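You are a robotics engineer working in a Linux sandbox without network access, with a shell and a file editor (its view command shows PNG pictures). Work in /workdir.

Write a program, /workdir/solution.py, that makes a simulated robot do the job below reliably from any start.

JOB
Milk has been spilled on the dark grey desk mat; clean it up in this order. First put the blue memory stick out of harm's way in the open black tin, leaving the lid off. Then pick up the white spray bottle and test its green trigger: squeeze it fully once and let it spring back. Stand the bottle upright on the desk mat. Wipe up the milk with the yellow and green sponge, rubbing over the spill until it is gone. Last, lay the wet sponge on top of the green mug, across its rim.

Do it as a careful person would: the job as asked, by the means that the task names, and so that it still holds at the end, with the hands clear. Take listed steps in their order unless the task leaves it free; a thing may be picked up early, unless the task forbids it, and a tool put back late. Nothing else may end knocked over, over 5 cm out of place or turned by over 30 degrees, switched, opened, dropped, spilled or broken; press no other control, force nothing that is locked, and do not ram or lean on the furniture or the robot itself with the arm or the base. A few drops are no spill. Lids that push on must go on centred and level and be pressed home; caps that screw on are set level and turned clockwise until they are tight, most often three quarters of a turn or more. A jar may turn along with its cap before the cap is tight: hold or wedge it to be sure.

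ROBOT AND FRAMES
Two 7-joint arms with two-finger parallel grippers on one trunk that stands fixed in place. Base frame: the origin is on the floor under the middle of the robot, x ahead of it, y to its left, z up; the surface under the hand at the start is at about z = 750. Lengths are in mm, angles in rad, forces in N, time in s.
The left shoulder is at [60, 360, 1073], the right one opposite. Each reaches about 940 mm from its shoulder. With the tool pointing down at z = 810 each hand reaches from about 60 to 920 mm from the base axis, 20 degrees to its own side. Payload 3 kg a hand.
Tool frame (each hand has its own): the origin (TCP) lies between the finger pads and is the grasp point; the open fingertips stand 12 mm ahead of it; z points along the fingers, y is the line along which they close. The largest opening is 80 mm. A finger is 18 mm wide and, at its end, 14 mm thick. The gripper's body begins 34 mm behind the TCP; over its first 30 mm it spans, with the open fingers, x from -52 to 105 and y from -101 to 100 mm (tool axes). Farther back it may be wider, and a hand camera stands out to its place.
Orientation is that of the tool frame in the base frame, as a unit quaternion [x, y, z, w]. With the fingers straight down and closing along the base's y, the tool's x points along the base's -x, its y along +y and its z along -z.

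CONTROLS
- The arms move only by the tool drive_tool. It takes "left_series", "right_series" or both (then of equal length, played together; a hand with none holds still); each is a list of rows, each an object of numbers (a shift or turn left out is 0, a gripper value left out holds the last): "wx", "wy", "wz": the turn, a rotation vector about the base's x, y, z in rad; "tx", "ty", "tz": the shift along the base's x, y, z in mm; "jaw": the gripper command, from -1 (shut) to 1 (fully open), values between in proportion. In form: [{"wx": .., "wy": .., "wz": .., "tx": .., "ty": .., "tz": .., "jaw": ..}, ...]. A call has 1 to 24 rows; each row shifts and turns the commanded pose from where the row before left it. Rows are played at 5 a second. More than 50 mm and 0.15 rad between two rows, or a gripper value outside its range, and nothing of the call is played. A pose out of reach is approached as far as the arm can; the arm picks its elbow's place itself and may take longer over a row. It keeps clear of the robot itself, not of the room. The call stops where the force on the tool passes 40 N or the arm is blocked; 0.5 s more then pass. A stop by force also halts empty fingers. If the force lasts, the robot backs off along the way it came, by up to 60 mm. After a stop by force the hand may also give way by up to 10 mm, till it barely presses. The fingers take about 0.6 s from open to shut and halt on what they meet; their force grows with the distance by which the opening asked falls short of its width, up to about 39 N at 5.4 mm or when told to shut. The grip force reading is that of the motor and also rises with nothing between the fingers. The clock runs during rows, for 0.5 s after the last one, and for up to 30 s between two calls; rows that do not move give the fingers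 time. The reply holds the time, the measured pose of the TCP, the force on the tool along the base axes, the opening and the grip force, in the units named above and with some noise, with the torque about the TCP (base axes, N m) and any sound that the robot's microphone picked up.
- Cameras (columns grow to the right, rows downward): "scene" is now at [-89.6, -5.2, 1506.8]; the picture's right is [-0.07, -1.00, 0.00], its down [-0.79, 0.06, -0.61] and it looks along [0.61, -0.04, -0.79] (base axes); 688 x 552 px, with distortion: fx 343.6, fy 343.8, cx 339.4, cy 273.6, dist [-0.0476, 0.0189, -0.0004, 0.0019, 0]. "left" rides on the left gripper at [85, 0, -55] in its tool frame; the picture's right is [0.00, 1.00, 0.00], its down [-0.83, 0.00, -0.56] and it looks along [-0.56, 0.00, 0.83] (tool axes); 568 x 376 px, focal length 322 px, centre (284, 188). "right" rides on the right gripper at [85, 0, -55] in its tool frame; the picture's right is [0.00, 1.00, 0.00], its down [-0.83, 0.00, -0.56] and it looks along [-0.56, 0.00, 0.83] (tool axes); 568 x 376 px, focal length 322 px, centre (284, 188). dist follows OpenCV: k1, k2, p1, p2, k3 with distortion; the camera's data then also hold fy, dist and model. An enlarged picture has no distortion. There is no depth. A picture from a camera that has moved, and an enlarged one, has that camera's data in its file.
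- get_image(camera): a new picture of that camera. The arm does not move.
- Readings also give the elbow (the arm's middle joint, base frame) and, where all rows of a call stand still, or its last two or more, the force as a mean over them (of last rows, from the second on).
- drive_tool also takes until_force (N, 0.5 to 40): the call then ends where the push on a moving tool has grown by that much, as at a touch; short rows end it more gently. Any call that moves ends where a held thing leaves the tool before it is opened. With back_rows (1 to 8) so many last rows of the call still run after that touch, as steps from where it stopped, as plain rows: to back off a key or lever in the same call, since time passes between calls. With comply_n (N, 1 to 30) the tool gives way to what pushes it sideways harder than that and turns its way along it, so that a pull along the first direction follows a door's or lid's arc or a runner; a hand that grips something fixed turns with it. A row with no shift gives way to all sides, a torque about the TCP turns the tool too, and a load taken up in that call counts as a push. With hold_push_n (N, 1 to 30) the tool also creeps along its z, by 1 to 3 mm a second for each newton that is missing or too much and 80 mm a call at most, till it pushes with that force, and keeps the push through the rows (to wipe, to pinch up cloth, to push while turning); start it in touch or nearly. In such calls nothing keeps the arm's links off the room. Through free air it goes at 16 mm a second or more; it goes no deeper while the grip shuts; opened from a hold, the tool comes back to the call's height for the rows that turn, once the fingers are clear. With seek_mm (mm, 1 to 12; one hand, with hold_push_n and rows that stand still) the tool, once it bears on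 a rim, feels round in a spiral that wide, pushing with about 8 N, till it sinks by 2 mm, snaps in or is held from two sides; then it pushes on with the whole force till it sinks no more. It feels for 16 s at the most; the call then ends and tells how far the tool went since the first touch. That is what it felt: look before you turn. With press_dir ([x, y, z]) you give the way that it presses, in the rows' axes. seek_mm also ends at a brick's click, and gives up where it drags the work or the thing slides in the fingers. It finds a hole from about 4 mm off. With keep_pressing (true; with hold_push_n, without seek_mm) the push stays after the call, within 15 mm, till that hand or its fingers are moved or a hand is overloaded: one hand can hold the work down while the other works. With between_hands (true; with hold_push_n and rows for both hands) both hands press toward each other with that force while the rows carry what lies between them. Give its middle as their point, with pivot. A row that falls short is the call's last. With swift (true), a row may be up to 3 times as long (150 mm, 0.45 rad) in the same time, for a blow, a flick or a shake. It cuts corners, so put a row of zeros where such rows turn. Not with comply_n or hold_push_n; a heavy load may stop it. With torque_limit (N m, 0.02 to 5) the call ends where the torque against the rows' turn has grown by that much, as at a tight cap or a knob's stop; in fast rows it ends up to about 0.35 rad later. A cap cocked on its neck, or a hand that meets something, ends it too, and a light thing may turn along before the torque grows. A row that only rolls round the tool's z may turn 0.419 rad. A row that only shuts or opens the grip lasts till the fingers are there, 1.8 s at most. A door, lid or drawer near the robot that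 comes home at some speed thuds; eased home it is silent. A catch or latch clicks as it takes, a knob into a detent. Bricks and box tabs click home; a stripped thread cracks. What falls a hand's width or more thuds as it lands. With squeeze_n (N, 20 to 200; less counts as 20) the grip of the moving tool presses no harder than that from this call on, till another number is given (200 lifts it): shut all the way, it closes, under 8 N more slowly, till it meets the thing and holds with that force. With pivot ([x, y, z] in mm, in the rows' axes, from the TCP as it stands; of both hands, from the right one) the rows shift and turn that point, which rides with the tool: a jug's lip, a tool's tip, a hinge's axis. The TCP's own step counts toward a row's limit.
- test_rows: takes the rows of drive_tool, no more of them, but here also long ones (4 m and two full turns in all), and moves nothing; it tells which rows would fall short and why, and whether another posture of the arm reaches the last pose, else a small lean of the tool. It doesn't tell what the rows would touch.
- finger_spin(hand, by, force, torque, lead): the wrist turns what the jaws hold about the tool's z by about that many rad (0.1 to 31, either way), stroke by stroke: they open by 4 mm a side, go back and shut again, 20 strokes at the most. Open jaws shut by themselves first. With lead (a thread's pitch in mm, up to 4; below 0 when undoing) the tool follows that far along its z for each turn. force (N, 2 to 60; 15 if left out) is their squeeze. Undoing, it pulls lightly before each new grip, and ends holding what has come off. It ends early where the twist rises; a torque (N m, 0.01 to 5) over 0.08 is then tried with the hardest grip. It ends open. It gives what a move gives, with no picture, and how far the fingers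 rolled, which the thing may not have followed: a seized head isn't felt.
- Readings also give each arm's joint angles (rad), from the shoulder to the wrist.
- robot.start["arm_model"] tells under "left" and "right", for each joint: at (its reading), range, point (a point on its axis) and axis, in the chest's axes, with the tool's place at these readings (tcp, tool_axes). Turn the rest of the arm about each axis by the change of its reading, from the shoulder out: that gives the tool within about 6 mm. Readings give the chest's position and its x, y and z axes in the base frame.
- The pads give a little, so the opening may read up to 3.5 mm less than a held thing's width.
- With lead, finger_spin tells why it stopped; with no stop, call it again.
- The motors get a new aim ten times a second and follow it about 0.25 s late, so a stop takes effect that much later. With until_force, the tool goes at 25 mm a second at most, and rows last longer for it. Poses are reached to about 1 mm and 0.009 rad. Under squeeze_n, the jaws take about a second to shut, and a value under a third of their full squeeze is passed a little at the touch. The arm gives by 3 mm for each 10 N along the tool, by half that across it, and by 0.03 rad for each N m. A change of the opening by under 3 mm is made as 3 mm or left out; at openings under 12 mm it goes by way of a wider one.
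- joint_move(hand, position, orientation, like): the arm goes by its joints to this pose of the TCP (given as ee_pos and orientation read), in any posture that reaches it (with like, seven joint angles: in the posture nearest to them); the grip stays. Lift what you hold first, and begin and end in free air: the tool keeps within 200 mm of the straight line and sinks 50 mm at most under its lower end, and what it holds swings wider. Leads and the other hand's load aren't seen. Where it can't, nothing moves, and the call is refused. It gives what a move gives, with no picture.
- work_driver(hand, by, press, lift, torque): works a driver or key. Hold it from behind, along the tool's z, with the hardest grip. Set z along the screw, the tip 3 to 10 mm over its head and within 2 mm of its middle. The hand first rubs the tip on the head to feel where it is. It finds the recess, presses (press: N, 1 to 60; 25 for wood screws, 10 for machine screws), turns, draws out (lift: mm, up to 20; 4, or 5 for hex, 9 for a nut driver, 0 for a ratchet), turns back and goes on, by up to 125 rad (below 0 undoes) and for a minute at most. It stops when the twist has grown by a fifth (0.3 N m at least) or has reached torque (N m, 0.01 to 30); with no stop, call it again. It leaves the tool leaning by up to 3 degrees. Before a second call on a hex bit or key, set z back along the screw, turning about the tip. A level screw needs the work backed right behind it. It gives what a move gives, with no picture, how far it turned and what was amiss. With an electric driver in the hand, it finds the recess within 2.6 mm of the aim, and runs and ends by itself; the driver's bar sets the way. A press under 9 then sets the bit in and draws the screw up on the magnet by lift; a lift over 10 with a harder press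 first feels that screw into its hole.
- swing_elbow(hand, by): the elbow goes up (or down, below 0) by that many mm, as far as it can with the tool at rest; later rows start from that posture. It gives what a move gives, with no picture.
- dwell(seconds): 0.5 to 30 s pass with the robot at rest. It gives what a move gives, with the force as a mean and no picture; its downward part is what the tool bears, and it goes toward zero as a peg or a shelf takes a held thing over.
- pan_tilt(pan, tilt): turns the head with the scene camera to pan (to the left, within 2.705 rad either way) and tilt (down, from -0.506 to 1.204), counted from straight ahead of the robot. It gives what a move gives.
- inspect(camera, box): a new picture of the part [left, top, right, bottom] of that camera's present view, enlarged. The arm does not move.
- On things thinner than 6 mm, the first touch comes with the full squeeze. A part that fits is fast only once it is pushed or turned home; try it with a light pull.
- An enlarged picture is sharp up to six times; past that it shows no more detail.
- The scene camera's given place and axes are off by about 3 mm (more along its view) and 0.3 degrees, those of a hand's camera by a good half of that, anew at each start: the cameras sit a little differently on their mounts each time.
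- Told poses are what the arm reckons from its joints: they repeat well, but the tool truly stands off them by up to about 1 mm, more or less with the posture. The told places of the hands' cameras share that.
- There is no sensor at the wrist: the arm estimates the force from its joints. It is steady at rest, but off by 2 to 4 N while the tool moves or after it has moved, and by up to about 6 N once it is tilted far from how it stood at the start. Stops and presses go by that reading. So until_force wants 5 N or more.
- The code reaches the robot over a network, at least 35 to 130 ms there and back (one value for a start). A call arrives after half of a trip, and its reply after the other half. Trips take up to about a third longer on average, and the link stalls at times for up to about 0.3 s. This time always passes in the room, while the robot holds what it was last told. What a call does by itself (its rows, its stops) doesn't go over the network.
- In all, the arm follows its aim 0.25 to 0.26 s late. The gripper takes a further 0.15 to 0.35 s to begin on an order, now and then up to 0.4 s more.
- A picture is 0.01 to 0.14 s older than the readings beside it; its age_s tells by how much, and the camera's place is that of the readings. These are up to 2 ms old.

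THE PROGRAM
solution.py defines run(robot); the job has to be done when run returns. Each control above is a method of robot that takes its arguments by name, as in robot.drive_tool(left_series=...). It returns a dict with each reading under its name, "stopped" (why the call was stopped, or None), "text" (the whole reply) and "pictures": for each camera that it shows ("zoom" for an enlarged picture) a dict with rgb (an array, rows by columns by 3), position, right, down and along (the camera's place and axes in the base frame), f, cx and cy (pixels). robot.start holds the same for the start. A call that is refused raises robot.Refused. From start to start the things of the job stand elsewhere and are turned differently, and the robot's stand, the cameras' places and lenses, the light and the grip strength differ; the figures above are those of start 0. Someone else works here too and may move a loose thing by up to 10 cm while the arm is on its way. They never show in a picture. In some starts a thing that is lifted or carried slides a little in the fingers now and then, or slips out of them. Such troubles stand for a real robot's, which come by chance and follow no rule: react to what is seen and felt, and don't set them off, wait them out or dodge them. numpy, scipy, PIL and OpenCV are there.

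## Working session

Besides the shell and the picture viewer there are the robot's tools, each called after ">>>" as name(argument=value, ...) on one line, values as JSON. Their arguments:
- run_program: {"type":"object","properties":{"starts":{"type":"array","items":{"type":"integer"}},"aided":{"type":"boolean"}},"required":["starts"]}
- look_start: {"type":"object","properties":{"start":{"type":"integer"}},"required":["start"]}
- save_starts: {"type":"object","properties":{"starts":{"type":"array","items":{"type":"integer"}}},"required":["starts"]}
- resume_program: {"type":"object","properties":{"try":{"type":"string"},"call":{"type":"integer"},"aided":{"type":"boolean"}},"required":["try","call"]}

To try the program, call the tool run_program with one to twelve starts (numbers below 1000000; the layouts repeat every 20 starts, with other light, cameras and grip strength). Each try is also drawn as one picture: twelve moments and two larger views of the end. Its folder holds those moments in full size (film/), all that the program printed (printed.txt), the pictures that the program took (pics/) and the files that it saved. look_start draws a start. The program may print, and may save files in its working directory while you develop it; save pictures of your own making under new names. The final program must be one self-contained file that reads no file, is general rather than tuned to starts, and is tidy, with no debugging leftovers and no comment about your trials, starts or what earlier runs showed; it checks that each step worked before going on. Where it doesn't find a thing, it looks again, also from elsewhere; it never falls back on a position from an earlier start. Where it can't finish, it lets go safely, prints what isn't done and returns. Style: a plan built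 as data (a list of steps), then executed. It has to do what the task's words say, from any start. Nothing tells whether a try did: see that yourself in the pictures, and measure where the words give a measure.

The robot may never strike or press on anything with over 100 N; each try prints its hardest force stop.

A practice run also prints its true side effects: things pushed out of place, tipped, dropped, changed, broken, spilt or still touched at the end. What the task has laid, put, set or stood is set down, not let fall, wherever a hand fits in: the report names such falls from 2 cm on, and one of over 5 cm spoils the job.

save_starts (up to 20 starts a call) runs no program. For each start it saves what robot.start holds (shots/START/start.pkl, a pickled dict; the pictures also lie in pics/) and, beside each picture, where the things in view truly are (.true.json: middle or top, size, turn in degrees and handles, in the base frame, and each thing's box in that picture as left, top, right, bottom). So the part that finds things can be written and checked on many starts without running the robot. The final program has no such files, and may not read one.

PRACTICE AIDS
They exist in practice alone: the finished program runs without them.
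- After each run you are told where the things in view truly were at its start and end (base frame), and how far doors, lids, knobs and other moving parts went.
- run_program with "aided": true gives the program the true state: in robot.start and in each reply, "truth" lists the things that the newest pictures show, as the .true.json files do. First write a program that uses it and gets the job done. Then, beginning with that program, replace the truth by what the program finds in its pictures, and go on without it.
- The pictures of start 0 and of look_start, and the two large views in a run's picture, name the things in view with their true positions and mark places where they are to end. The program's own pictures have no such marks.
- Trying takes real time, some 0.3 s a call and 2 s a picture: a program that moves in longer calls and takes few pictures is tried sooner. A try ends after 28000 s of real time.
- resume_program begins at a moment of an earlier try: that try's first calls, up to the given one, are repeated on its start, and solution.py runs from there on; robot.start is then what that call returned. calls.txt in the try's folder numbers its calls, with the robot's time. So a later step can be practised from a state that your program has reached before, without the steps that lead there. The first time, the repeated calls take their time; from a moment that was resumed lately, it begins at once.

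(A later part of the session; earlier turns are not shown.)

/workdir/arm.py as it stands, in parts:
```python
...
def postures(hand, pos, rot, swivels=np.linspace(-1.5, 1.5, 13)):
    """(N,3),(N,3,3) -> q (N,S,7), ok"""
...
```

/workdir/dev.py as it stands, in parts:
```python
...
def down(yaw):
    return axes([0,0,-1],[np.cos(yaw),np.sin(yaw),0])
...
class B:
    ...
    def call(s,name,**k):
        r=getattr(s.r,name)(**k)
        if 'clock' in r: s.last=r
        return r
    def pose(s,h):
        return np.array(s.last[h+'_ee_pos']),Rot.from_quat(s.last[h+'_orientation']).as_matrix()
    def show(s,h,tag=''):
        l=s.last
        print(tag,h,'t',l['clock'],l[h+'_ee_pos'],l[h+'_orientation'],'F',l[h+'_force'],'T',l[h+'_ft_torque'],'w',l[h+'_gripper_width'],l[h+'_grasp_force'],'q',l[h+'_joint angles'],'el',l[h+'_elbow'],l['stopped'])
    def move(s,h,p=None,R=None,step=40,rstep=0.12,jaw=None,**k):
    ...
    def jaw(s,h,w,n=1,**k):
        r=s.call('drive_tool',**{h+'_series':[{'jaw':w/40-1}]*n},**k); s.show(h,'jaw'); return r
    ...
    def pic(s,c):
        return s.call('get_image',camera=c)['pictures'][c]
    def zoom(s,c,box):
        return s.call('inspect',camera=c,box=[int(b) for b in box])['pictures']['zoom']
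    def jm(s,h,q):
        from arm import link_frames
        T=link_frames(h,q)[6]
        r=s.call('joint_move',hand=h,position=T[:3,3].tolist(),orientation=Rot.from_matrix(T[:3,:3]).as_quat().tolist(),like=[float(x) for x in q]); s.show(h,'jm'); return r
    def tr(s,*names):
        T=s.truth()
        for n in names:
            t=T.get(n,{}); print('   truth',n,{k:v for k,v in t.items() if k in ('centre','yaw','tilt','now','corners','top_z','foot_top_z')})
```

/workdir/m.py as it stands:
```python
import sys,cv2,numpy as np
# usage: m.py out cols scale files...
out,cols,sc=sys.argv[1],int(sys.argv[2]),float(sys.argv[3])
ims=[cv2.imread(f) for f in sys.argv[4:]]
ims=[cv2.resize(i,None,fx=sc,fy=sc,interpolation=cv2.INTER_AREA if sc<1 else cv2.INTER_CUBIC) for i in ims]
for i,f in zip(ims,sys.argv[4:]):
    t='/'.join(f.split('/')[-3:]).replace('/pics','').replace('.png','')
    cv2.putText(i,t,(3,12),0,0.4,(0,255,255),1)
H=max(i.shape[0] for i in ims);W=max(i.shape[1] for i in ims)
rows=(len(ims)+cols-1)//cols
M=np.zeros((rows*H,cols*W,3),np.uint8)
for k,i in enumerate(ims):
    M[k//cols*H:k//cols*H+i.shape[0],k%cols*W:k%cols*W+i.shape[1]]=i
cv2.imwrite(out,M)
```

```bash
cd /workdir; cut -c1-230 runs/007_start0/printed.txt | sed 's/ q \[.*el \[[^]]*\]//' | head -120; ls runs/007_start0/pics/*.png | xargs -n1 basename | tr '\n' ' '
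```

```text
jm left t 6.4 [457.2, 120.1, 1001.3] [-0.5, -0.5, 0.5, -0.5] F [0.0, 5.3, -0.9] T [0.03, 0.17, 0.02] w 80.0 0.1 None
move right t 7.6 [250.2, -699.2, 1099.3] [0.0, 1.0, -0.001, -0.001] F [-1.4, -1.8, 1.0] T [0.14, -0.15, -0.12] w 80.0 0.1 None
move right t 10.1 [490.8, -473.1, 1100.4] [0.112, 0.994, 0.002, 0.001] F [-1.9, -1.3, -0.7] T [0.19, -0.27, 0.07] w 80.0 0.0 None
move right t 11.3 [490.5, -474.0, 1006.5] [0.112, 0.994, 0.001, 0.001] F [-0.5, -0.8, 0.7] T [0.1, 0.01, 0.11] w 80.0 0.0 None
jaw right t 13.0 [489.7, -474.0, 1006.0] [0.112, 0.994, 0.001, 0.001] F [-0.2, -1.6, 0.2] T [0.22, -0.01, 0.06] w 23.9 39.0 None
   truth spray bottle {'centre': [493.0, -475.0, 885.0], 'yaw': 167.0, 'tilt': 0, 'foot_top_z': [750.0, 1020.0]}
move right t 14.4 [490.6, -473.1, 1065.8] [0.112, 0.994, 0.001, 0.001] F [1.5, -0.2, -8.7] T [0.09, 0.13, -0.09] w 23.9 39.5 None
 right t 15.5 [490.8, -473.3, 1065.7] [0.112, 0.994, 0.001, 0.001] F [1.6, -0.1, -8.6] T [0.08, 0.15, -0.09] w 23.9 39.1 None
   truth spray bottle {'centre': [494.0, -474.0, 945.0], 'yaw': 167.0, 'tilt': 0, 'foot_top_z': [810.0, 1080.0]}
move right t 19.8 [469.3, -30.7, 1066.9] [0.003, 1.0, 0.001, 0.0] F [-1.6, -2.3, -7.9] T [0.35, -0.19, 0.11] w 23.9 38.8 None
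   truth spray bottle {'centre': [473.0, -31.0, 946.0], 'yaw': 180.0, 'tilt': 0, 'foot_top_z': [811.0, 1081.0]}
move right t 20.6 [469.4, -30.0, 1049.6] [0.003, 1.0, 0.0, 0.0] F [0.3, -0.6, -8.4] T [0.24, 0.07, 0.07] w 23.9 38.9 None
   truth spray bottle {'centre': [473.0, -30.0, 928.0], 'yaw': 180.0, 'tilt': 0, 'foot_top_z': [793.0, 1063.0]}
   truth spray bottle trigger {}
move left t 21.9 [482.7, 39.7, 1001.0] [-0.501, -0.498, 0.502, -0.499] F [-0.1, 7.5, -1.4] T [-0.02, 0.24, 0.05] w 80.0 0.0 None
move left t 23.5 [483.3, -30.0, 1000.3] [0.501, 0.499, -0.501, 0.499] F [0.3, 8.7, -2.1] T [-0.07, 0.11, 0.05] w 80.0 0.1 None
   truth spray bottle {'centre': [473.0, -30.0, 928.0], 'yaw': 180.0, 'tilt': 0, 'foot_top_z': [793.0, 1063.0]}
   truth spray bottle trigger {'centre': [510.0, -30.0, 1018.0], 'now': -0.0}
move left t 24.9 [483.6, -29.5, 1001.5] [-0.501, -0.499, 0.501, -0.499] F [0.4, 8.3, -2.0] T [-0.14, 0.09, 0.14] w 68.0 0.1 None
 left t 25.9 [483.6, -29.6, 1001.5] [-0.501, -0.499, 0.501, -0.499] F [0.5, 8.3, -1.9] T [-0.13, 0.09, 0.13] w 68.0 0.1 None
 right t 25.9 [469.6, -30.2, 1049.2] [0.003, 1.0, 0.0, 0.0] F [1.0, -1.1, -8.2] T [0.21, 0.16, 0.13] w 23.9 39.0 None
   truth spray bottle {'centre': [473.0, -30.0, 928.0], 'yaw': 180.0, 'tilt': 0, 'foot_top_z': [793.0, 1063.0]}
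   truth spray bottle trigger {'centre': [510.0, -31.0, 1018.0], 'now': -0.0}
[]
move left t 27.0 [484.1, -29.3, 1001.3] [-0.5, -0.5, 0.501, -0.499] F [3.4, 7.7, -2.2] T [-0.05, 0.24, 0.11] w 64.4 1.9 None
 left t 28.1 [484.1, -29.3, 1001.3] [-0.5, -0.5, 0.501, -0.499] F [3.4, 7.7, -2.1] T [-0.04, 0.25, 0.1] w 64.4 1.4 None
 right t 28.1 [468.6, -29.8, 1049.1] [0.003, 1.0, 0.0, -0.002] F [-2.6, -1.0, -7.5] T [0.27, 0.22, 0.09] w 23.9 39.2 None
   truth spray bottle {'centre': [471.0, -30.0, 928.0], 'yaw': 180.0, 'tilt': 0, 'foot_top_z': [793.0, 1063.0]}
   truth spray bottle trigger {'centre': [508.0, -30.0, 1018.0], 'now': -0.0}
[]
move left t 29.4 [482.5, -29.5, 1000.4] [0.497, 0.502, -0.501, 0.5] F [7.7, 8.1, -2.2] T [0.04, 0.21, 0.0] w 61.4 3.5 None
 left t 30.5 [482.5, -29.5, 1000.5] [0.497, 0.502, -0.501, 0.5] F [7.6, 8.0, -2.2] T [0.05, 0.21, -0.02] w 61.4 3.4 None
 right t 30.5 [467.4, -29.7, 1049.0] [0.003, 1.0, -0.001, -0.004] F [-7.9, -3.0, -7.1] T [0.39, 0.19, 0.01] w 23.9 39.3 None
   truth spray bottle {'centre': [470.0, -30.0, 928.0], 'yaw': 180.0, 'tilt': 1, 'foot_top_z': [792.0, 1063.0]}
   truth spray bottle trigger {'centre': [506.0, -30.0, 1018.0], 'now': 3.4}
[]
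move left t 31.8 [479.7, -29.4, 1000.1] [0.496, 0.503, -0.499, 0.503] F [9.8, 7.9, -4.3] T [0.05, 0.29, 0.06] w 57.6 4.7 None
 left t 32.9 [479.7, -29.4, 1000.1] [0.496, 0.503, -0.499, 0.503] F [9.9, 7.8, -4.3] T [0.06, 0.3, 0.06] w 57.6 5.3 None
 right t 32.9 [467.0, -29.4, 1049.8] [0.003, 1.0, -0.001, -0.004] F [-9.9, -2.4, -4.2] T [0.29, 0.21, -0.01] w 23.9 39.2 None
   truth spray bottle {'centre': [469.0, -30.0, 928.0], 'yaw': 180.0, 'tilt': 1, 'foot_top_z': [793.0, 1064.0]}
   truth spray bottle trigger {'centre': [502.0, -30.0, 1018.0], 'now': 10.9}
[]
move left t 34.2 [477.2, -29.4, 1000.3] [0.496, 0.506, -0.499, 0.499] F [10.7, 9.2, -5.9] T [0.01, 0.43, 0.11] w 51.9 15.1 None
 left t 35.3 [477.1, -29.4, 1000.4] [0.496, 0.506, -0.499, 0.499] F [10.7, 9.2, -5.9] T [0.02, 0.43, 0.12] w 51.9 14.7 None
 right t 35.3 [466.8, -29.5, 1050.1] [0.003, 1.0, -0.002, -0.003] F [-10.2, -3.0, -2.4] T [0.2, 0.27, -0.06] w 23.9 38.9 None
   truth spray bottle {'centre': [469.0, -30.0, 929.0], 'yaw': 180.0, 'tilt': 1, 'foot_top_z': [793.0, 1064.0]}
   truth spray bottle trigger {'centre': [499.0, -30.0, 1019.0], 'now': 20.0}
[]
move left t 36.7 [476.4, -29.0, 1000.8] [0.495, 0.507, -0.499, 0.499] F [13.4, 9.2, -1.9] T [0.01, 0.45, 0.09] w 51.7 22.8 None
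 left t 37.7 [476.4, -29.0, 1000.8] [0.496, 0.506, -0.499, 0.499] F [13.4, 9.1, -1.8] T [0.01, 0.45, 0.1] w 51.7 23.0 None
 right t 37.7 [466.1, -29.2, 1050.5] [0.002, 1.0, -0.002, -0.005] F [-12.5, -2.7, -1.1] T [0.07, 0.38, -0.03] w 23.9 38.9 None
   truth spray bottle {'centre': [468.0, -30.0, 929.0], 'yaw': 180.0, 'tilt': 1, 'foot_top_z': [794.0, 1065.0]}
   truth spray bottle trigger {'centre': [498.0, -29.0, 1019.0], 'now': 20.0}
[]
move left t 39.2 [475.5, -29.4, 1000.6] [0.495, 0.507, -0.498, 0.5] F [15.8, 10.8, -2.1] T [-0.14, 0.67, 0.1] w 51.7 38.7 None
 left t 40.2 [475.5, -29.4, 1000.6] [0.495, 0.507, -0.499, 0.499] F [15.9, 10.8, -2.1] T [-0.11, 0.7, 0.08] w 51.7 39.1 None
 right t 40.2 [465.1, -29.3, 1050.4] [0.001, 1.0, -0.002, -0.004] F [-16.5, -3.9, -1.2] T [0.05, 0.24, 0.02] w 23.9 38.9 None
   truth spray bottle {'centre': [468.0, -30.0, 929.0], 'yaw': 180.0, 'tilt': 1, 'foot_top_z': [793.0, 1065.0]}
   truth spray bottle trigger {'centre': [497.0, -30.0, 1019.0], 'now': 20.0}
[]
move left t 41.1 [475.3, -29.3, 1001.0] [0.494, 0.507, -0.499, 0.5] F [17.2, 11.0, -3.6] T [-0.08, 0.69, -0.01] w 51.7 38.8 None
 left t 42.2 [475.3, -29.3, 1001.0] [0.495, 0.507, -0.499, 0.499] F [17.1, 10.9, -3.6] T [-0.08, 0.7, 0.01] w 51.7 38.4 None
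 right t 42.2 [464.9, -29.2, 1050.9] [0.001, 1.0, -0.002, -0.005] F [-17.8, -4.5, -0.4] T [0.05, 0.24, 0.02] w 23.9 39.0 None
   truth spray bottle {'centre': [467.0, -30.0, 930.0], 'yaw': 180.0, 'tilt': 1, 'foot_top_z': [794.0, 1065.0]}
   truth spray bottle trigger {'centre': [497.0, -30.0, 1019.0], 'now': 20.0}
[]
move left t 43.6 [477.7, -34.5, 1003.1] [0.5, 0.5, -0.5, 0.5] F [2.5, 9.4, -3.1] T [-0.01, 0.22, 0.06] w 79.8 0.8 None
jaw left t 44.4 [477.6, -34.6, 1003.2] [0.5, 0.5, -0.5, 0.5] F [2.4, 9.3, -3.1] T [-0.03, 0.21, 0.07] w 79.8 0.5 None
   truth spray bottle {'centre': [473.0, -31.0, 928.0], 'yaw': 180.0, 'tilt': 0, 'foot_top_z': [793.0, 1063.0]}
   truth spray bottle trigger {'centre': [510.0, -31.0, 1019.0], 'now': -0.0}
move left t 45.8 [481.0, 99.5, 1000.4] [0.5, 0.5, -0.499, 0.5] F [1.3, 6.1, -2.0] T [-0.06, 0.13, 0.02] w 79.6 0.0 None
move right t 48.4 [469.7, -30.3, 1010.3] [0.003, 1.0, 0.001, 0.0] F [0.5, -1.3, -6.0] T [0.25, 0.12, 0.06] w 23.9 38.7 stopped in row 10 (right hand)
jaw right t 49.9 [470.1, -30.1, 1010.7] [0.003, 1.0, 0.0, 0.0] F [0.7, -1.3, -0.8] T [0.19, 0.05, 0.07] w 80.0 0.0 None
move right t 51.1 [469.3, -29.8, 1099.7] [0.003, 1.0, 0.001, 0.001] F [-0.6, -0.3, -1.3] T [0.04, -0.03, 0.01] w 80.0 0.0 None
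   truth spray bottle {'centre': [473.0, -30.0, 889.0], 'yaw': 180.0, 'tilt': 0, 'foot_top_z': [754.0, 1024.0]}
000_left.png 000_right.png 000_scene.png 006_right.png 008_right.png 011_right.png 014_right.png 017_scene.png 019_left.png 021_left.png 023_left.png 024_right.png 025_zoom.png 029_left.png 032_left.png 036_left.png 039_left.png 042_left.png 046_left.png 049_left.png 053_left.png 054_zoom.png 057_left.png 063_scene.png 
```

```bash
cd /workdir; P=runs/007_start0/pics; python3 m.py viz/a.png 3 1 $P/{006_right,008_right,024_right,019_left,021_left,023_left,049_left,025_zoom,054_zoom}.png
```

```text
(no output)
```

View /workdir/viz/a.png

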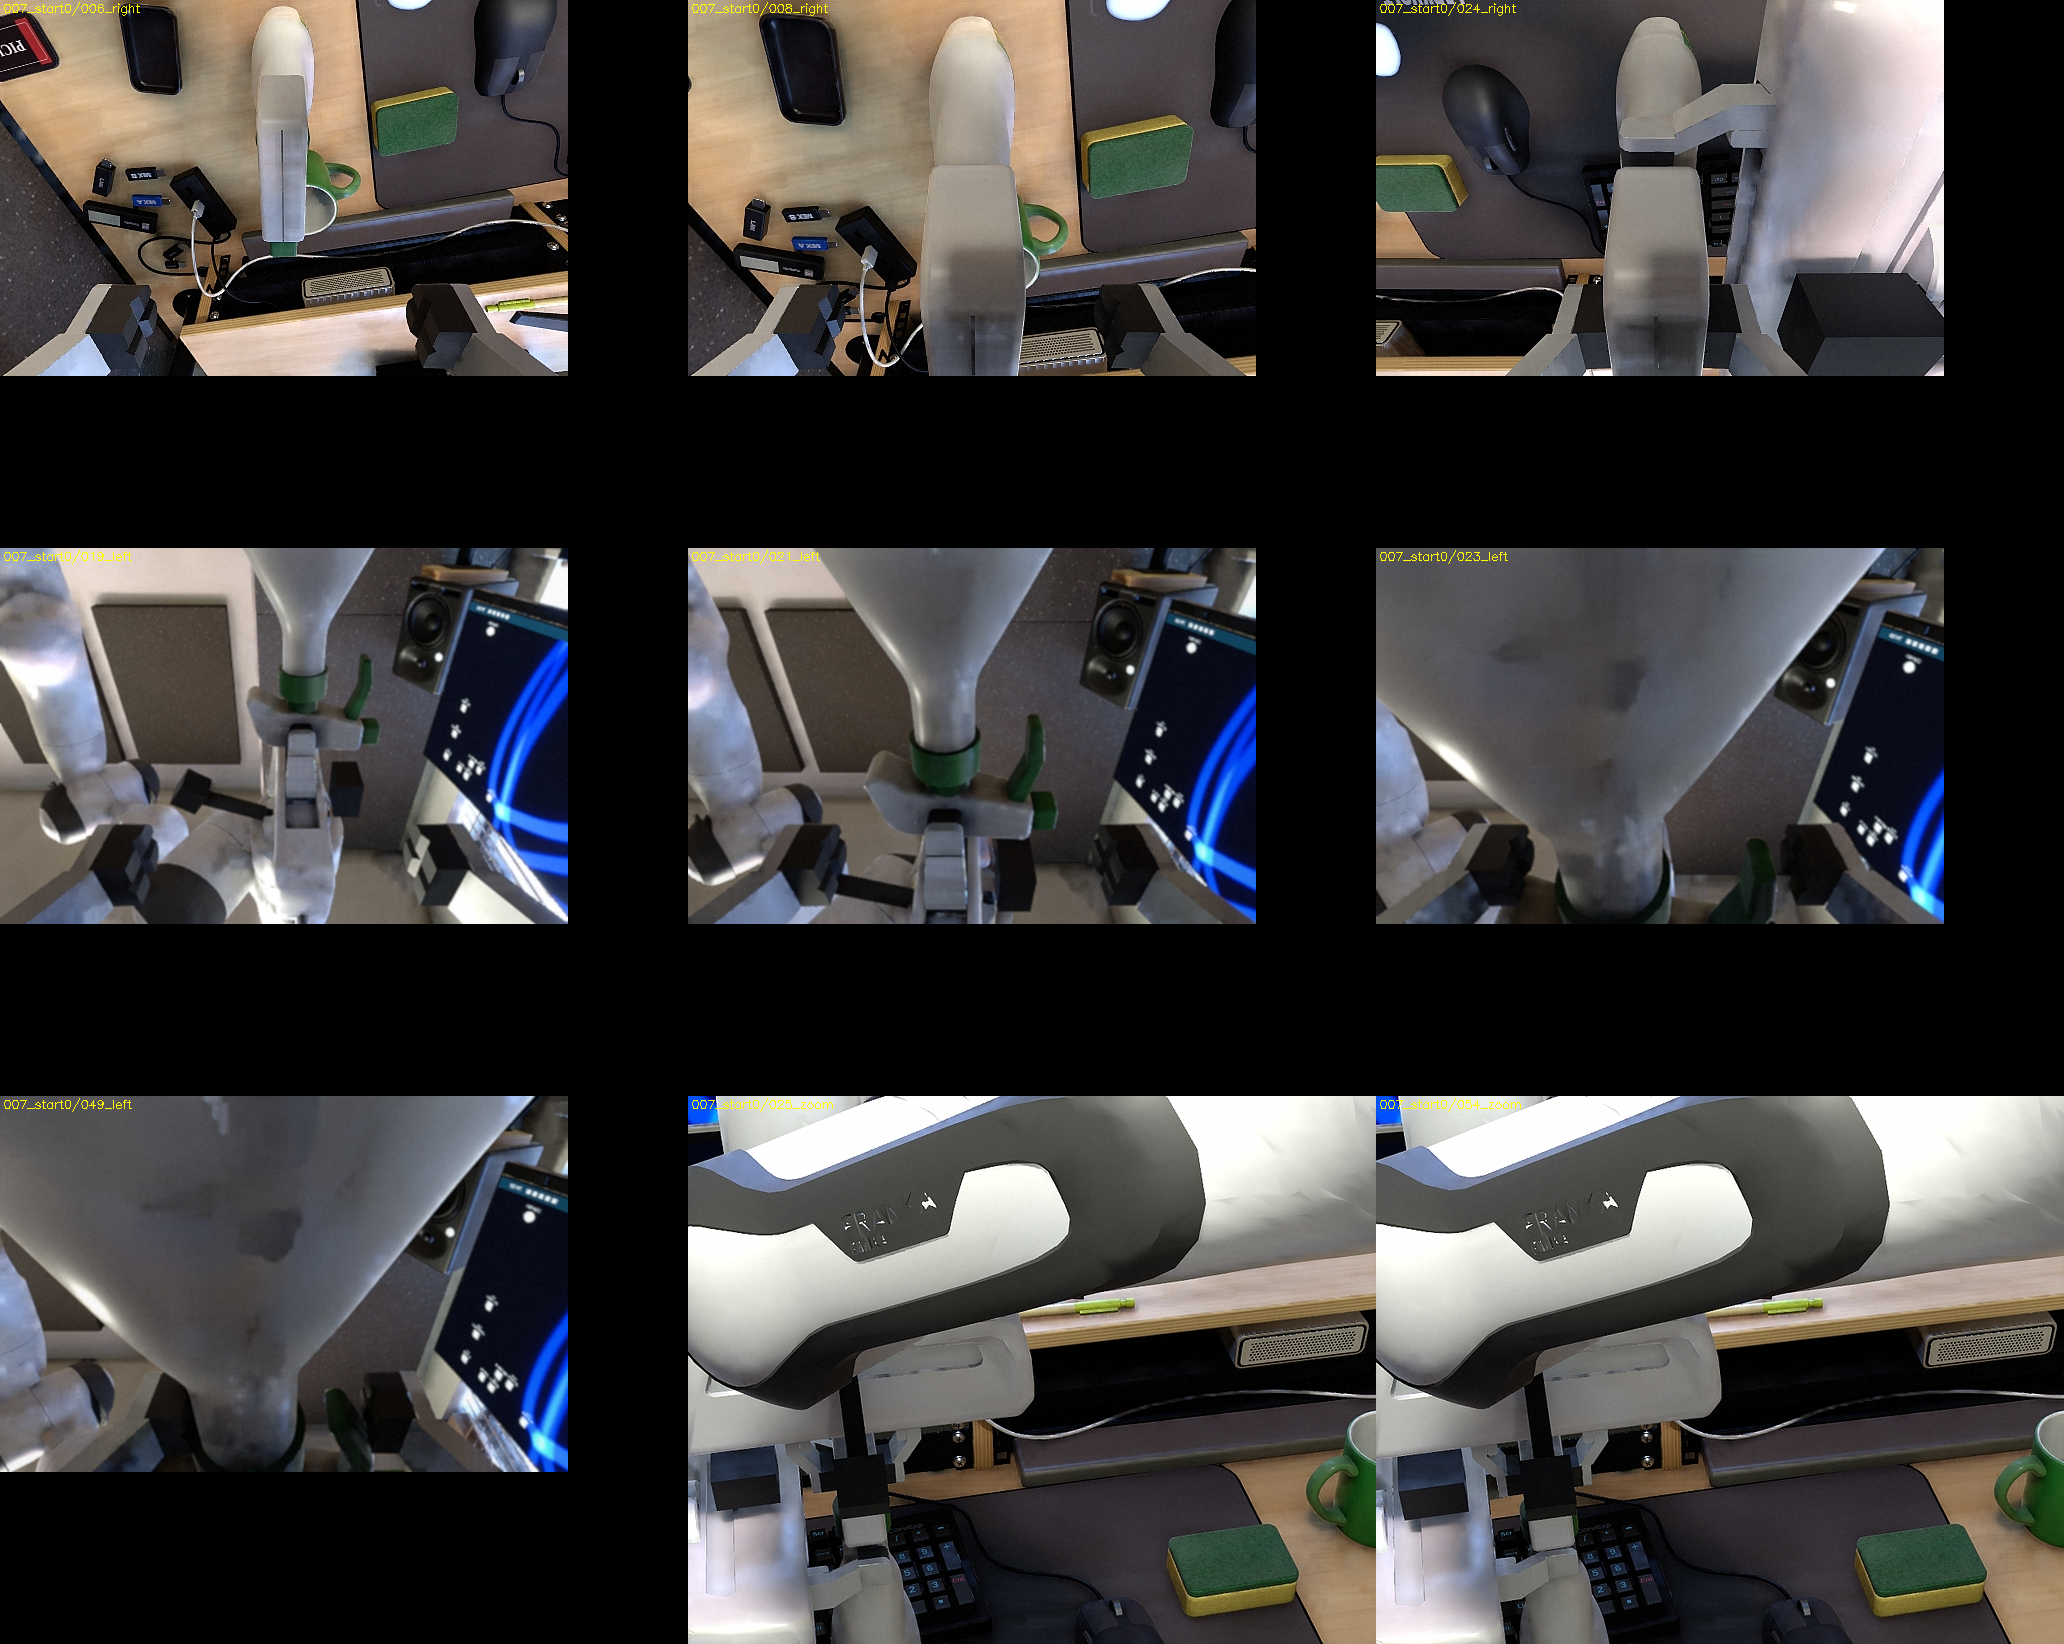

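```bash
cd /workdir; tail -3 runs/007_start0/calls.txt; cat > solution.py <<'E'
import sys,os
sys.path.insert(0,'/workdir')
from dev import *
from arm import *
def run(robot):
    b=B(robot)
    b.call('pan_tilt',pan=-0.45,tilt=0.85)
    b.move('left',[480,250,1100])
    R=down(np.pi/2)
    q,ok=postures('right',np.array([[600,-330,950.]]),R[None],np.array([0.]));print(q,ok)
    b.move('right',[500,-330,1100])
    b.jm('right',q[0,0]); b.pic('right'); b.tr('sponge')
    b.move('right',[600,-330,850],R); b.pic('right')
    b.move('right',[600,-330,776],R,step=20); b.pic('right')
    for w in (62,58,54,50,46):
        b.jaw('right',w); b.pic('right'); b.tr('sponge')
    b.move('right',[600,-330,830],R,step=20); b.pic('right'); b.tr('sponge')
    b.move('right',[452,-318,830],R,step=30); b.pic('right'); b.tr('sponge'); b.zoom('scene',[300,220,440,330])
    b.move('right',[452,-318,782],R,step=20)
    for k in range(4):
        b.call('drive_tool',right_series=[{'tz':-2.5},{},{},{}]); b.show('right')
    b.pic('right'); b.tr('sponge'); b.zoom('scene',[300,220,440,330])
    for k in range(3):
        rows=([{'tx':15}]*2+[{'tx':-15}]*4+[{'tx':15}]*2)*2
        r=b.call('drive_tool',right_series=rows,hold_push_n=6); b.show('right'); b.pic('right'); b.tr('sponge')
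        z=b.pose('right')[0][2]
        b.move('right',[452,-318,900],R); b.pic('right'); b.tr('sponge');b.zoom('scene',[300,220,440,330])
        b.move('right',[452,-318,z+3],R,step=25)
    b.move('right',[452,-318,930],R)
    b.move('right',[600,-420,930],down(np.pi)); b.move('right',[648,-465,930]); b.pic('right'); b.tr('sponge')
    b.move('right',[648,-465,875],step=20); 
    for k in range(6):
        b.call('drive_tool',right_series=[{'tz':-2},{},{},{}]); b.show('right')
    b.pic('right'); b.tr('sponge')
    b.jaw('right',80); b.move('right',[648,-465,950],step=20); b.pic('right'); b.tr('sponge','mug'); b.zoom('scene',[330,160,470,270])
E
```

```text
53 49.9 s drive_tool
54 51.1 s drive_tool
55 51.2 s get_image
```

>>> resume_program(try="007_start0", call=55, aided=true)

```text
start 0: the program ran to its end; ended at 113 s after 65 calls; force stops 0; side effects: none; picture: runs/008_start0/film.png
truly, at the start (base frame, mm): memory stick middle [648.0, -717.0, 754.0], turned 165.0 degrees; tin middle [450.0, -616.0, 758.0], turned -18.0 degrees; spray bottle middle [493.0, -474.0, 885.0], turned 167.0 degrees; spray bottle trigger middle [529.0, -482.0, 975.0], turned to -0.0 degrees (shut 0.0, open 20.0); desk mat middle [554.0, 64.0, 752.0], turned -90.0 degrees; sponge middle [600.0, -330.0, 770.0]; mug middle [648.0, -465.0, 797.0], turned 97.0 degrees; tablet middle [835.0, 95.0, 1000.0], turned -90.0 degrees; curved monitor middle [881.0, 104.0, 1142.0], turned -90.0 degrees; battery pack middle [240.0, -920.0, 785.0], turned 173.0 degrees; number pad one key middle [615.0, -48.0, 777.0], slid to -0.0 (shut 0.0, open 4.0); right arrow key middle [594.0, -26.0, 777.0], slid to -0.0 (shut 0.0, open 4.0); number pad zero key middle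 [597.0, -59.0, 777.0], slid to -0.0 (shut 0.0, open 4.0); number pad two key middle [617.0, -67.0, 777.0], slid to -0.0 (shut 0.0, open 4.0); number pad four key middle [634.0, -46.0, 777.0], slid to -0.0 (shut 0.0, open 4.0); down arrow key middle [592.0, -7.0, 777.0], slid to -0.0 (shut 0.0, open 4.0)
truly, at the end (base frame, mm): memory stick middle [648.0, -717.0, 754.0], turned 165.0 degrees; tin middle [450.0, -616.0, 758.0], turned -18.0 degrees; spray bottle middle [473.0, -30.0, 889.0], turned 180.0 degrees; desk mat middle [554.0, 64.0, 752.0], turned -90.0 degrees; sponge middle [647.0, -466.0, 861.0]; mug middle [648.0, -465.0, 797.0], turned 97.0 degrees; tablet cord middle [777.0, -359.0, 832.0]; drive cord middle [812.0, -577.0, 846.0]; drive plug middle [704.0, -627.0, 781.0], turned -167.0 degrees; tablet plug middle [657.0, -637.0, 781.0], turned -167.0 degrees; external drive middle [875.0, -450.0, 853.0], turned -90.0 degrees; usb hub middle [667.0, -635.0, 762.0], turned -167.0 degrees; spare keyboard middle [843.0, -397.0, 763.0], turned -91.0 degrees; pen middle [796.0, -223.0, 912.0], turned -2.0 degrees; right mouse button middle [562.0, -235.0, 779.0], slid to -0.0 (shut 0.0, open 1.0); drive box middle [945.0, -384.0, 941.0], turned -88.0 degrees
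truly, parts that move: spray bottle trigger turns from 0 (shut) to 20 (open) degrees: -0 at the start, -0 to 20 on the way, -0 at the end; number pad one key slides from 0 (shut) to 4 (open) mm: -0 at the start, -0 to -0 on the way, -0 at the end; right arrow key slides from 0 (shut) to 4 (open) mm: -0 at the start, -0 to -0 on the way, -0 at the end; number pad zero key slides from 0 (shut) to 4 (open) mm: -0 at the start, -0 to -0 on the way, -0 at the end; number pad two key slides from 0 (shut) to 4 (open) mm: -0 at the start, -0 to -0 on the way, -0 at the end; number pad four key slides from 0 (shut) to 4 (open) mm: -0 at the start, -0 to -0 on the way, -0 at the end; down arrow key slides from 0 (shut) to 4 (open) mm: -0 at the start, -0 to -0 on the way, -0 at the end; second alt key slides from 0 (shut) to 4 (open) mm: -0 at the start, -0 to -0 on the way, -0 at the end
 2.021, 0.112, 0.805, -0.251] el [238.9, -371.1, 1346.1] None
   truth sponge {'centre': [648.0, -465.0, 927.0], 'corners': [[692.0, -496.0, 939.0], [691.0, -434.0, 939.0], [604.0, -435.0, 940.0], [605.0, -496.0, 914.0]], 'top_z': 943.0}
move right t 101.4 [647.6, -465.4, 875.7] [0.001, 1.0, 0.002, 0.001] F [-0.2, -0.8, 0.3] T [0.18, -0.05, 0.12] w 46.2 5.9 q [0.03, 0.424, -0.213, 2.044, 0.143, 0.686, -0.272] el [264.0, -371.0, 1328.1] None
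 right t 102.8 [647.7, -465.3, 872.4] [0.001, 1.0, 0.002, 0.0] F [0.8, -1.2, 0.5] T [0.2, 0.0, 0.1] w 46.2 6.0 q [0.03, 0.431, -0.211, 2.042, 0.145, 0.682, -0.274] el [266.0, -371.0, 1326.0] None
 right t 104.2 [647.8, -465.5, 870.7] [0.001, 1.0, 0.002, 0.0] F [0.5, -0.3, 1.1] T [0.13, 0.02, 0.24] w 46.2 6.1 q [0.028, 0.435, -0.209, 2.042, 0.145, 0.679, -0.276] el [266.9, -371.0, 1326.0] None
 right t 105.5 [647.6, -465.6, 868.7] [0.001, 1.0, 0.002, 0.0] F [-1.1, 0.4, 2.0] T [0.01, -0.22, 0.17] w 46.2 6.7 q [0.028, 0.438, -0.209, 2.042, 0.147, 0.675, -0.276] el [268.0, -371.0, 1325.0] None
 right t 106.9 [647.8, -465.5, 866.6] [0.001, 1.0, 0.002, 0.0] F [0.1, -0.5, -1.7] T [0.08, -0.04, 0.15] w 46.2 6.0 q [0.026, 0.443, -0.208, 2.042, 0.148, 0.672, -0.278] el [269.2, -371.1, 1323.9] None
 right t 108.3 [647.7, -465.5, 864.6] [0.001, 1.0, 0.002, 0.0] F [0.1, -1.0, -0.3] T [0.15, 0.0, 0.18] w 46.2 5.6 q [0.026, 0.447, -0.208, 2.042, 0.15, 0.667, -0.278] el [270.0, -371.0, 1323.2] None
 right t 109.6 [647.8, -465.3, 863.0] [0.001, 1.0, 0.002, 0.0] F [0.9, -1.4, 1.1] T [0.23, 0.11, 0.14] w 46.2 5.6 q [0.026, 0.45, -0.206, 2.042, 0.15, 0.665, -0.279] el [270.8, -371.9, 1322.1] None
   truth sponge {'centre': [647.0, -465.0, 861.0], 'corners': [[690.0, -496.0, 874.0], [690.0, -435.0, 862.0], [603.0, -435.0, 874.0], [604.0, -497.0, 874.0]], 'top_z': 877.0}
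jaw right t 110.9 [647.7, -465.3, 862.9] [0.001, 1.0, 0.002, 0.0] F [1.0, -1.5, 0.2] T [0.23, 0.1, 0.13] w 80.0 0.0 q [0.026, 0.45, -0.206, 2.042, 0.15, 0.665, -0.279] el [270.8, -371.9, 1322.1] None
move right t 112.5 [648.2, -465.2, 949.5] [0.001, 1.0, 0.002, 0.0] F [-1.2, -1.9, -0.2] T [0.29, -0.19, 0.01] w 80.0 0.1 q [0.044, 0.295, -0.23, 2.016, 0.094, 0.84, -0.239] el [229.0, -372.1, 1352.1] None
   truth sponge {'centre': [647.0, -466.0, 861.0], 'corners': [[692.0, -496.0, 862.0], [692.0, -436.0, 848.0], [602.0, -436.0, 848.0], [602.0, -496.0, 862.0]], 'top_z': 877.0}
   truth mug {'centre': [648.0, -465.0, 797.0], 'yaw': 97.0, 'tilt': 0, 'foot_top_z': [750.0, 845.0]}
```

```bash
cd /workdir; D=$(ls -d runs/* | tail -1); cut -c1-330 $D/printed.txt | sed 's/ q \[.*el \[[^]]*\]//; s/\] \[[^]]*\] F/] F/; s/T \[[^]]*\]//' | head -120; ls $D/pics/*.png | xargs -n1 basename | tr '\n' ' '
```

```text
move left t 54.0 [479.8, 250.3, 1100.7] F [0.3, 4.9, -1.8]  w 79.6 0.0 None
[[[ 0.055  0.14   0.     2.229 -0.     0.773  1.626]]] [[ True]]
move right t 56.2 [500.0, -330.2, 1099.6] F [0.4, -2.3, 1.1]  w 80.0 0.0 None
jm right t 59.3 [599.8, -330.1, 950.2] F [-0.5, -1.7, 0.3]  w 80.0 0.0 None
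   truth sponge {'centre': [600.0, -330.0, 770.0], 'corners': [[630.0, -375.0, 757.0], [630.0, -285.0, 757.0], [570.0, -285.0, 757.0], [570.0, -375.0, 783.0]], 'top_z': 786.0}
move right t 60.5 [600.1, -329.3, 849.7] F [-1.3, -0.7, 2.2]  w 80.0 0.1 None
move right t 62.0 [600.3, -330.8, 776.2] F [-0.3, -1.4, 0.2]  w 80.0 0.1 None
jaw right t 63.2 [600.3, -330.7, 776.4] F [-0.3, -1.5, 0.4]  w 62.3 1.2 None
   truth sponge {'centre': [600.0, -330.0, 770.0], 'corners': [[630.0, -375.0, 783.0], [630.0, -285.0, 783.0], [570.0, -285.0, 783.0], [570.0, -375.0, 783.0]], 'top_z': 786.0}
jaw right t 65.0 [600.3, -330.6, 776.6] F [-0.2, -1.4, 0.2]  w 56.6 3.1 None
   truth sponge {'centre': [600.0, -330.0, 770.0], 'corners': [[631.0, -375.0, 757.0], [631.0, -286.0, 783.0], [570.0, -285.0, 783.0], [570.0, -375.0, 783.0]], 'top_z': 786.0}
jaw right t 66.0 [600.3, -330.6, 776.7] F [-0.2, -1.5, 0.3]  w 52.8 4.3 stopped in row 1 (right hand): the held thing left the tool; the commanded pose is now the measured one
   truth sponge {'centre': [601.0, -330.0, 770.0], 'corners': [[631.0, -374.0, 757.0], [631.0, -286.0, 757.0], [570.0, -286.0, 783.0], [570.0, -374.0, 783.0]], 'top_z': 786.0}
jaw right t 67.1 [600.2, -330.4, 777.0] F [-0.2, -1.4, 0.5]  w 49.2 5.0 stopped in row 1 (right hand): the held thing left the tool; the commanded pose is now the measured one
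   truth sponge {'centre': [601.0, -330.0, 770.0], 'corners': [[631.0, -374.0, 757.0], [631.0, -286.0, 757.0], [570.0, -286.0, 757.0], [570.0, -374.0, 757.0]], 'top_z': 787.0}
jaw right t 68.2 [600.3, -330.3, 777.5] F [-0.1, -1.5, 0.7]  w 38.2 8.1 stopped in row 1 (right hand): the held thing left the tool; the commanded pose is now the measured one
   truth sponge {'centre': [601.0, -330.0, 771.0], 'corners': [[631.0, -373.0, 758.0], [632.0, -288.0, 758.0], [570.0, -287.0, 758.0], [569.0, -373.0, 758.0]], 'top_z': 787.0}
move right t 69.2 [600.0, -330.6, 816.8] F [-0.3, 0.4, -1.7]  w 46.0 5.8 stopped in row 3 (right hand): the held thing left the tool; the commanded pose is now the measured one
   truth sponge {'centre': [600.0, -330.0, 810.0], 'corners': [[631.0, -374.0, 797.0], [631.0, -286.0, 797.0], [570.0, -286.0, 797.0], [569.0, -374.0, 797.0]], 'top_z': 826.0}
move right t 70.8 [451.2, -318.4, 829.0] F [0.4, -0.1, -0.3]  w 46.0 5.8 None
   truth sponge {'centre': [452.0, -318.0, 822.0], 'corners': [[482.0, -361.0, 809.0], [482.0, -274.0, 809.0], [421.0, -274.0, 809.0], [421.0, -362.0, 809.0]], 'top_z': 838.0}
move right t 72.2 [452.6, -317.7, 782.9] F [0.0, -1.4, 0.5]  w 46.0 5.5 None
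 right t 73.5 [453.0, -317.8, 780.2] F [-1.9, -0.5, 0.1]  w 46.0 5.7 None
 right t 74.9 [453.1, -317.7, 777.6] F [-0.2, -2.3, -0.9]  w 46.0 5.8 None
 right t 76.3 [453.0, -317.6, 775.5] F [0.2, -1.5, 0.4]  w 46.0 6.0 None
 right t 77.6 [453.3, -317.6, 773.6] F [-0.5, -0.8, 4.6]  w 46.2 6.3 None
   truth sponge {'centre': [453.0, -317.0, 770.0], 'corners': [[484.0, -361.0, 757.0], [484.0, -273.0, 757.0], [423.0, -273.0, 757.0], [423.0, -361.0, 757.0]], 'top_z': 786.0}
 right t 81.5 [451.8, -318.2, 768.6] F [-3.2, -1.5, 6.4]  w 46.2 5.9 None
   truth sponge {'centre': [451.0, -317.0, 770.0], 'corners': [[482.0, -361.0, 782.0], [482.0, -274.0, 782.0], [421.0, -273.0, 758.0], [420.0, -361.0, 757.0]], 'top_z': 787.0}
move right t 83.0 [452.8, -318.4, 898.8] F [0.4, -1.0, -1.0]  w 46.2 5.6 None
   truth sponge {'centre': [453.0, -318.0, 895.0], 'corners': [[484.0, -361.0, 908.0], [484.0, -274.0, 908.0], [422.0, -274.0, 908.0], [422.0, -361.0, 907.0]], 'top_z': 912.0}
move right t 84.5 [452.3, -317.6, 802.2] F [0.6, -1.1, 0.7]  w 46.2 5.8 stopped in row 5 (right hand): the held thing left the tool; the commanded pose is now the measured one
 right t 88.3 [450.4, -317.3, 769.7] F [-6.4, -2.1, 5.2]  w 46.4 5.9 None
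   truth sponge {'centre': [449.0, -317.0, 770.0], 'corners': [[480.0, -360.0, 782.0], [480.0, -273.0, 782.0], [418.0, -273.0, 758.0], [418.0, -360.0, 758.0]], 'top_z': 787.0}
move right t 89.1 [453.2, -317.6, 819.3] F [1.6, -1.2, -0.8]  w 46.2 5.7 stopped in row 2 (right hand): the held thing left the tool; the commanded pose is now the measured one
   truth sponge {'centre': [454.0, -317.0, 816.0], 'corners': [[484.0, -361.0, 829.0], [484.0, -273.0, 829.0], [423.0, -273.0, 804.0], [423.0, -361.0, 829.0]], 'top_z': 833.0}
move right t 90.3 [451.9, -318.4, 773.3] F [0.3, -0.8, 0.5]  w 46.2 6.1 None
 right t 91.4 [471.1, -318.0, 770.9] F [0.5, -0.7, 1.6]  w 46.2 5.8 stopped in row 3 (right hand): the held thing left the tool; the commanded pose is now the measured one
   truth sponge {'centre': [471.0, -318.0, 770.0], 'corners': [[502.0, -361.0, 783.0], [502.0, -274.0, 783.0], [440.0, -274.0, 783.0], [440.0, -361.0, 783.0]], 'top_z': 787.0}
move right t 92.8 [454.1, -317.4, 884.4] F [0.6, -1.7, -0.9]  w 46.2 5.7 stopped in row 4 (right hand): the held thing left the tool; the commanded pose is now the measured one
   truth sponge {'centre': [454.0, -317.0, 881.0], 'corners': [[485.0, -361.0, 893.0], [485.0, -273.0, 893.0], [424.0, -274.0, 868.0], [424.0, -361.0, 893.0]], 'top_z': 897.0}
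move right t 94.5 [451.8, -318.2, 774.6] F [-0.6, -2.8, -0.1]  w 46.2 6.2 None
move right t 95.8 [451.3, -318.5, 929.0] F [0.5, -1.9, -1.5]  w 46.2 5.7 None
move right t 99.2 [600.2, -418.9, 930.4] F [-0.2, -1.8, 0.4]  w 46.2 6.0 None
move right t 100.2 [648.5, -464.9, 930.5] F [-0.5, -2.2, -0.8]  w 46.2 5.7 None
   truth sponge {'centre': [648.0, -465.0, 927.0], 'corners': [[692.0, -496.0, 939.0], [691.0, -434.0, 939.0], [604.0, -435.0, 940.0], [605.0, -496.0, 914.0]], 'top_z': 943.0}
move right t 101.4 [647.6, -465.4, 875.7] F [-0.2, -0.8, 0.3]  w 46.2 5.9 None
 right t 102.8 [647.7, -465.3, 872.4] F [0.8, -1.2, 0.5]  w 46.2 6.0 None
 right t 104.2 [647.8, -465.5, 870.7] F [0.5, -0.3, 1.1]  w 46.2 6.1 None
 right t 105.5 [647.6, -465.6, 868.7] F [-1.1, 0.4, 2.0]  w 46.2 6.7 None
 right t 106.9 [647.8, -465.5, 866.6] F [0.1, -0.5, -1.7]  w 46.2 6.0 None
 right t 108.3 [647.7, -465.5, 864.6] F [0.1, -1.0, -0.3]  w 46.2 5.6 None
 right t 109.6 [647.8, -465.3, 863.0] F [0.9, -1.4, 1.1]  w 46.2 5.6 None
   truth sponge {'centre': [647.0, -465.0, 861.0], 'corners': [[690.0, -496.0, 874.0], [690.0, -435.0, 862.0], [603.0, -435.0, 874.0], [604.0, -497.0, 874.0]], 'top_z': 877.0}
jaw right t 110.9 [647.7, -465.3, 862.9] F [1.0, -1.5, 0.2]  w 80.0 0.0 None
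move right t 112.5 [648.2, -465.2, 949.5] F [-1.2, -1.9, -0.2]  w 80.0 0.1 None
   truth sponge {'centre': [647.0, -466.0, 861.0], 'corners': [[692.0, -496.0, 862.0], [692.0, -436.0, 848.0], [602.0, -436.0, 848.0], [602.0, -496.0, 862.0]], 'top_z': 877.0}
   truth mug {'centre': [648.0, -465.0, 797.0], 'yaw': 97.0, 'tilt': 0, 'foot_top_z': [750.0, 845.0]}
064_scene.png 070_right.png 072_right.png 075_right.png 077_right.png 079_right.png 081_right.png 084_right.png 086_right.png 088_right.png 090_right.png 091_zoom.png 099_right.png 100_zoom.png 102_right.png 105_right.png 106_zoom.png 110_right.png 112_right.png 113_zoom.png 116_right.png 118_right.png 119_zoom.png 126_right.png 135_right.png 139_right.png 140_zoom.png 
```

```bash
cd /workdir; P=runs/008_start0/pics; python3 m.py viz/a.png 3 0.9 $P/{070_right,072_right,086_right,090_right,091_zoom,100_zoom,105_right,106_zoom,113_zoom,126_right,139_right,140_zoom}.png
```

```text
(no output)
```

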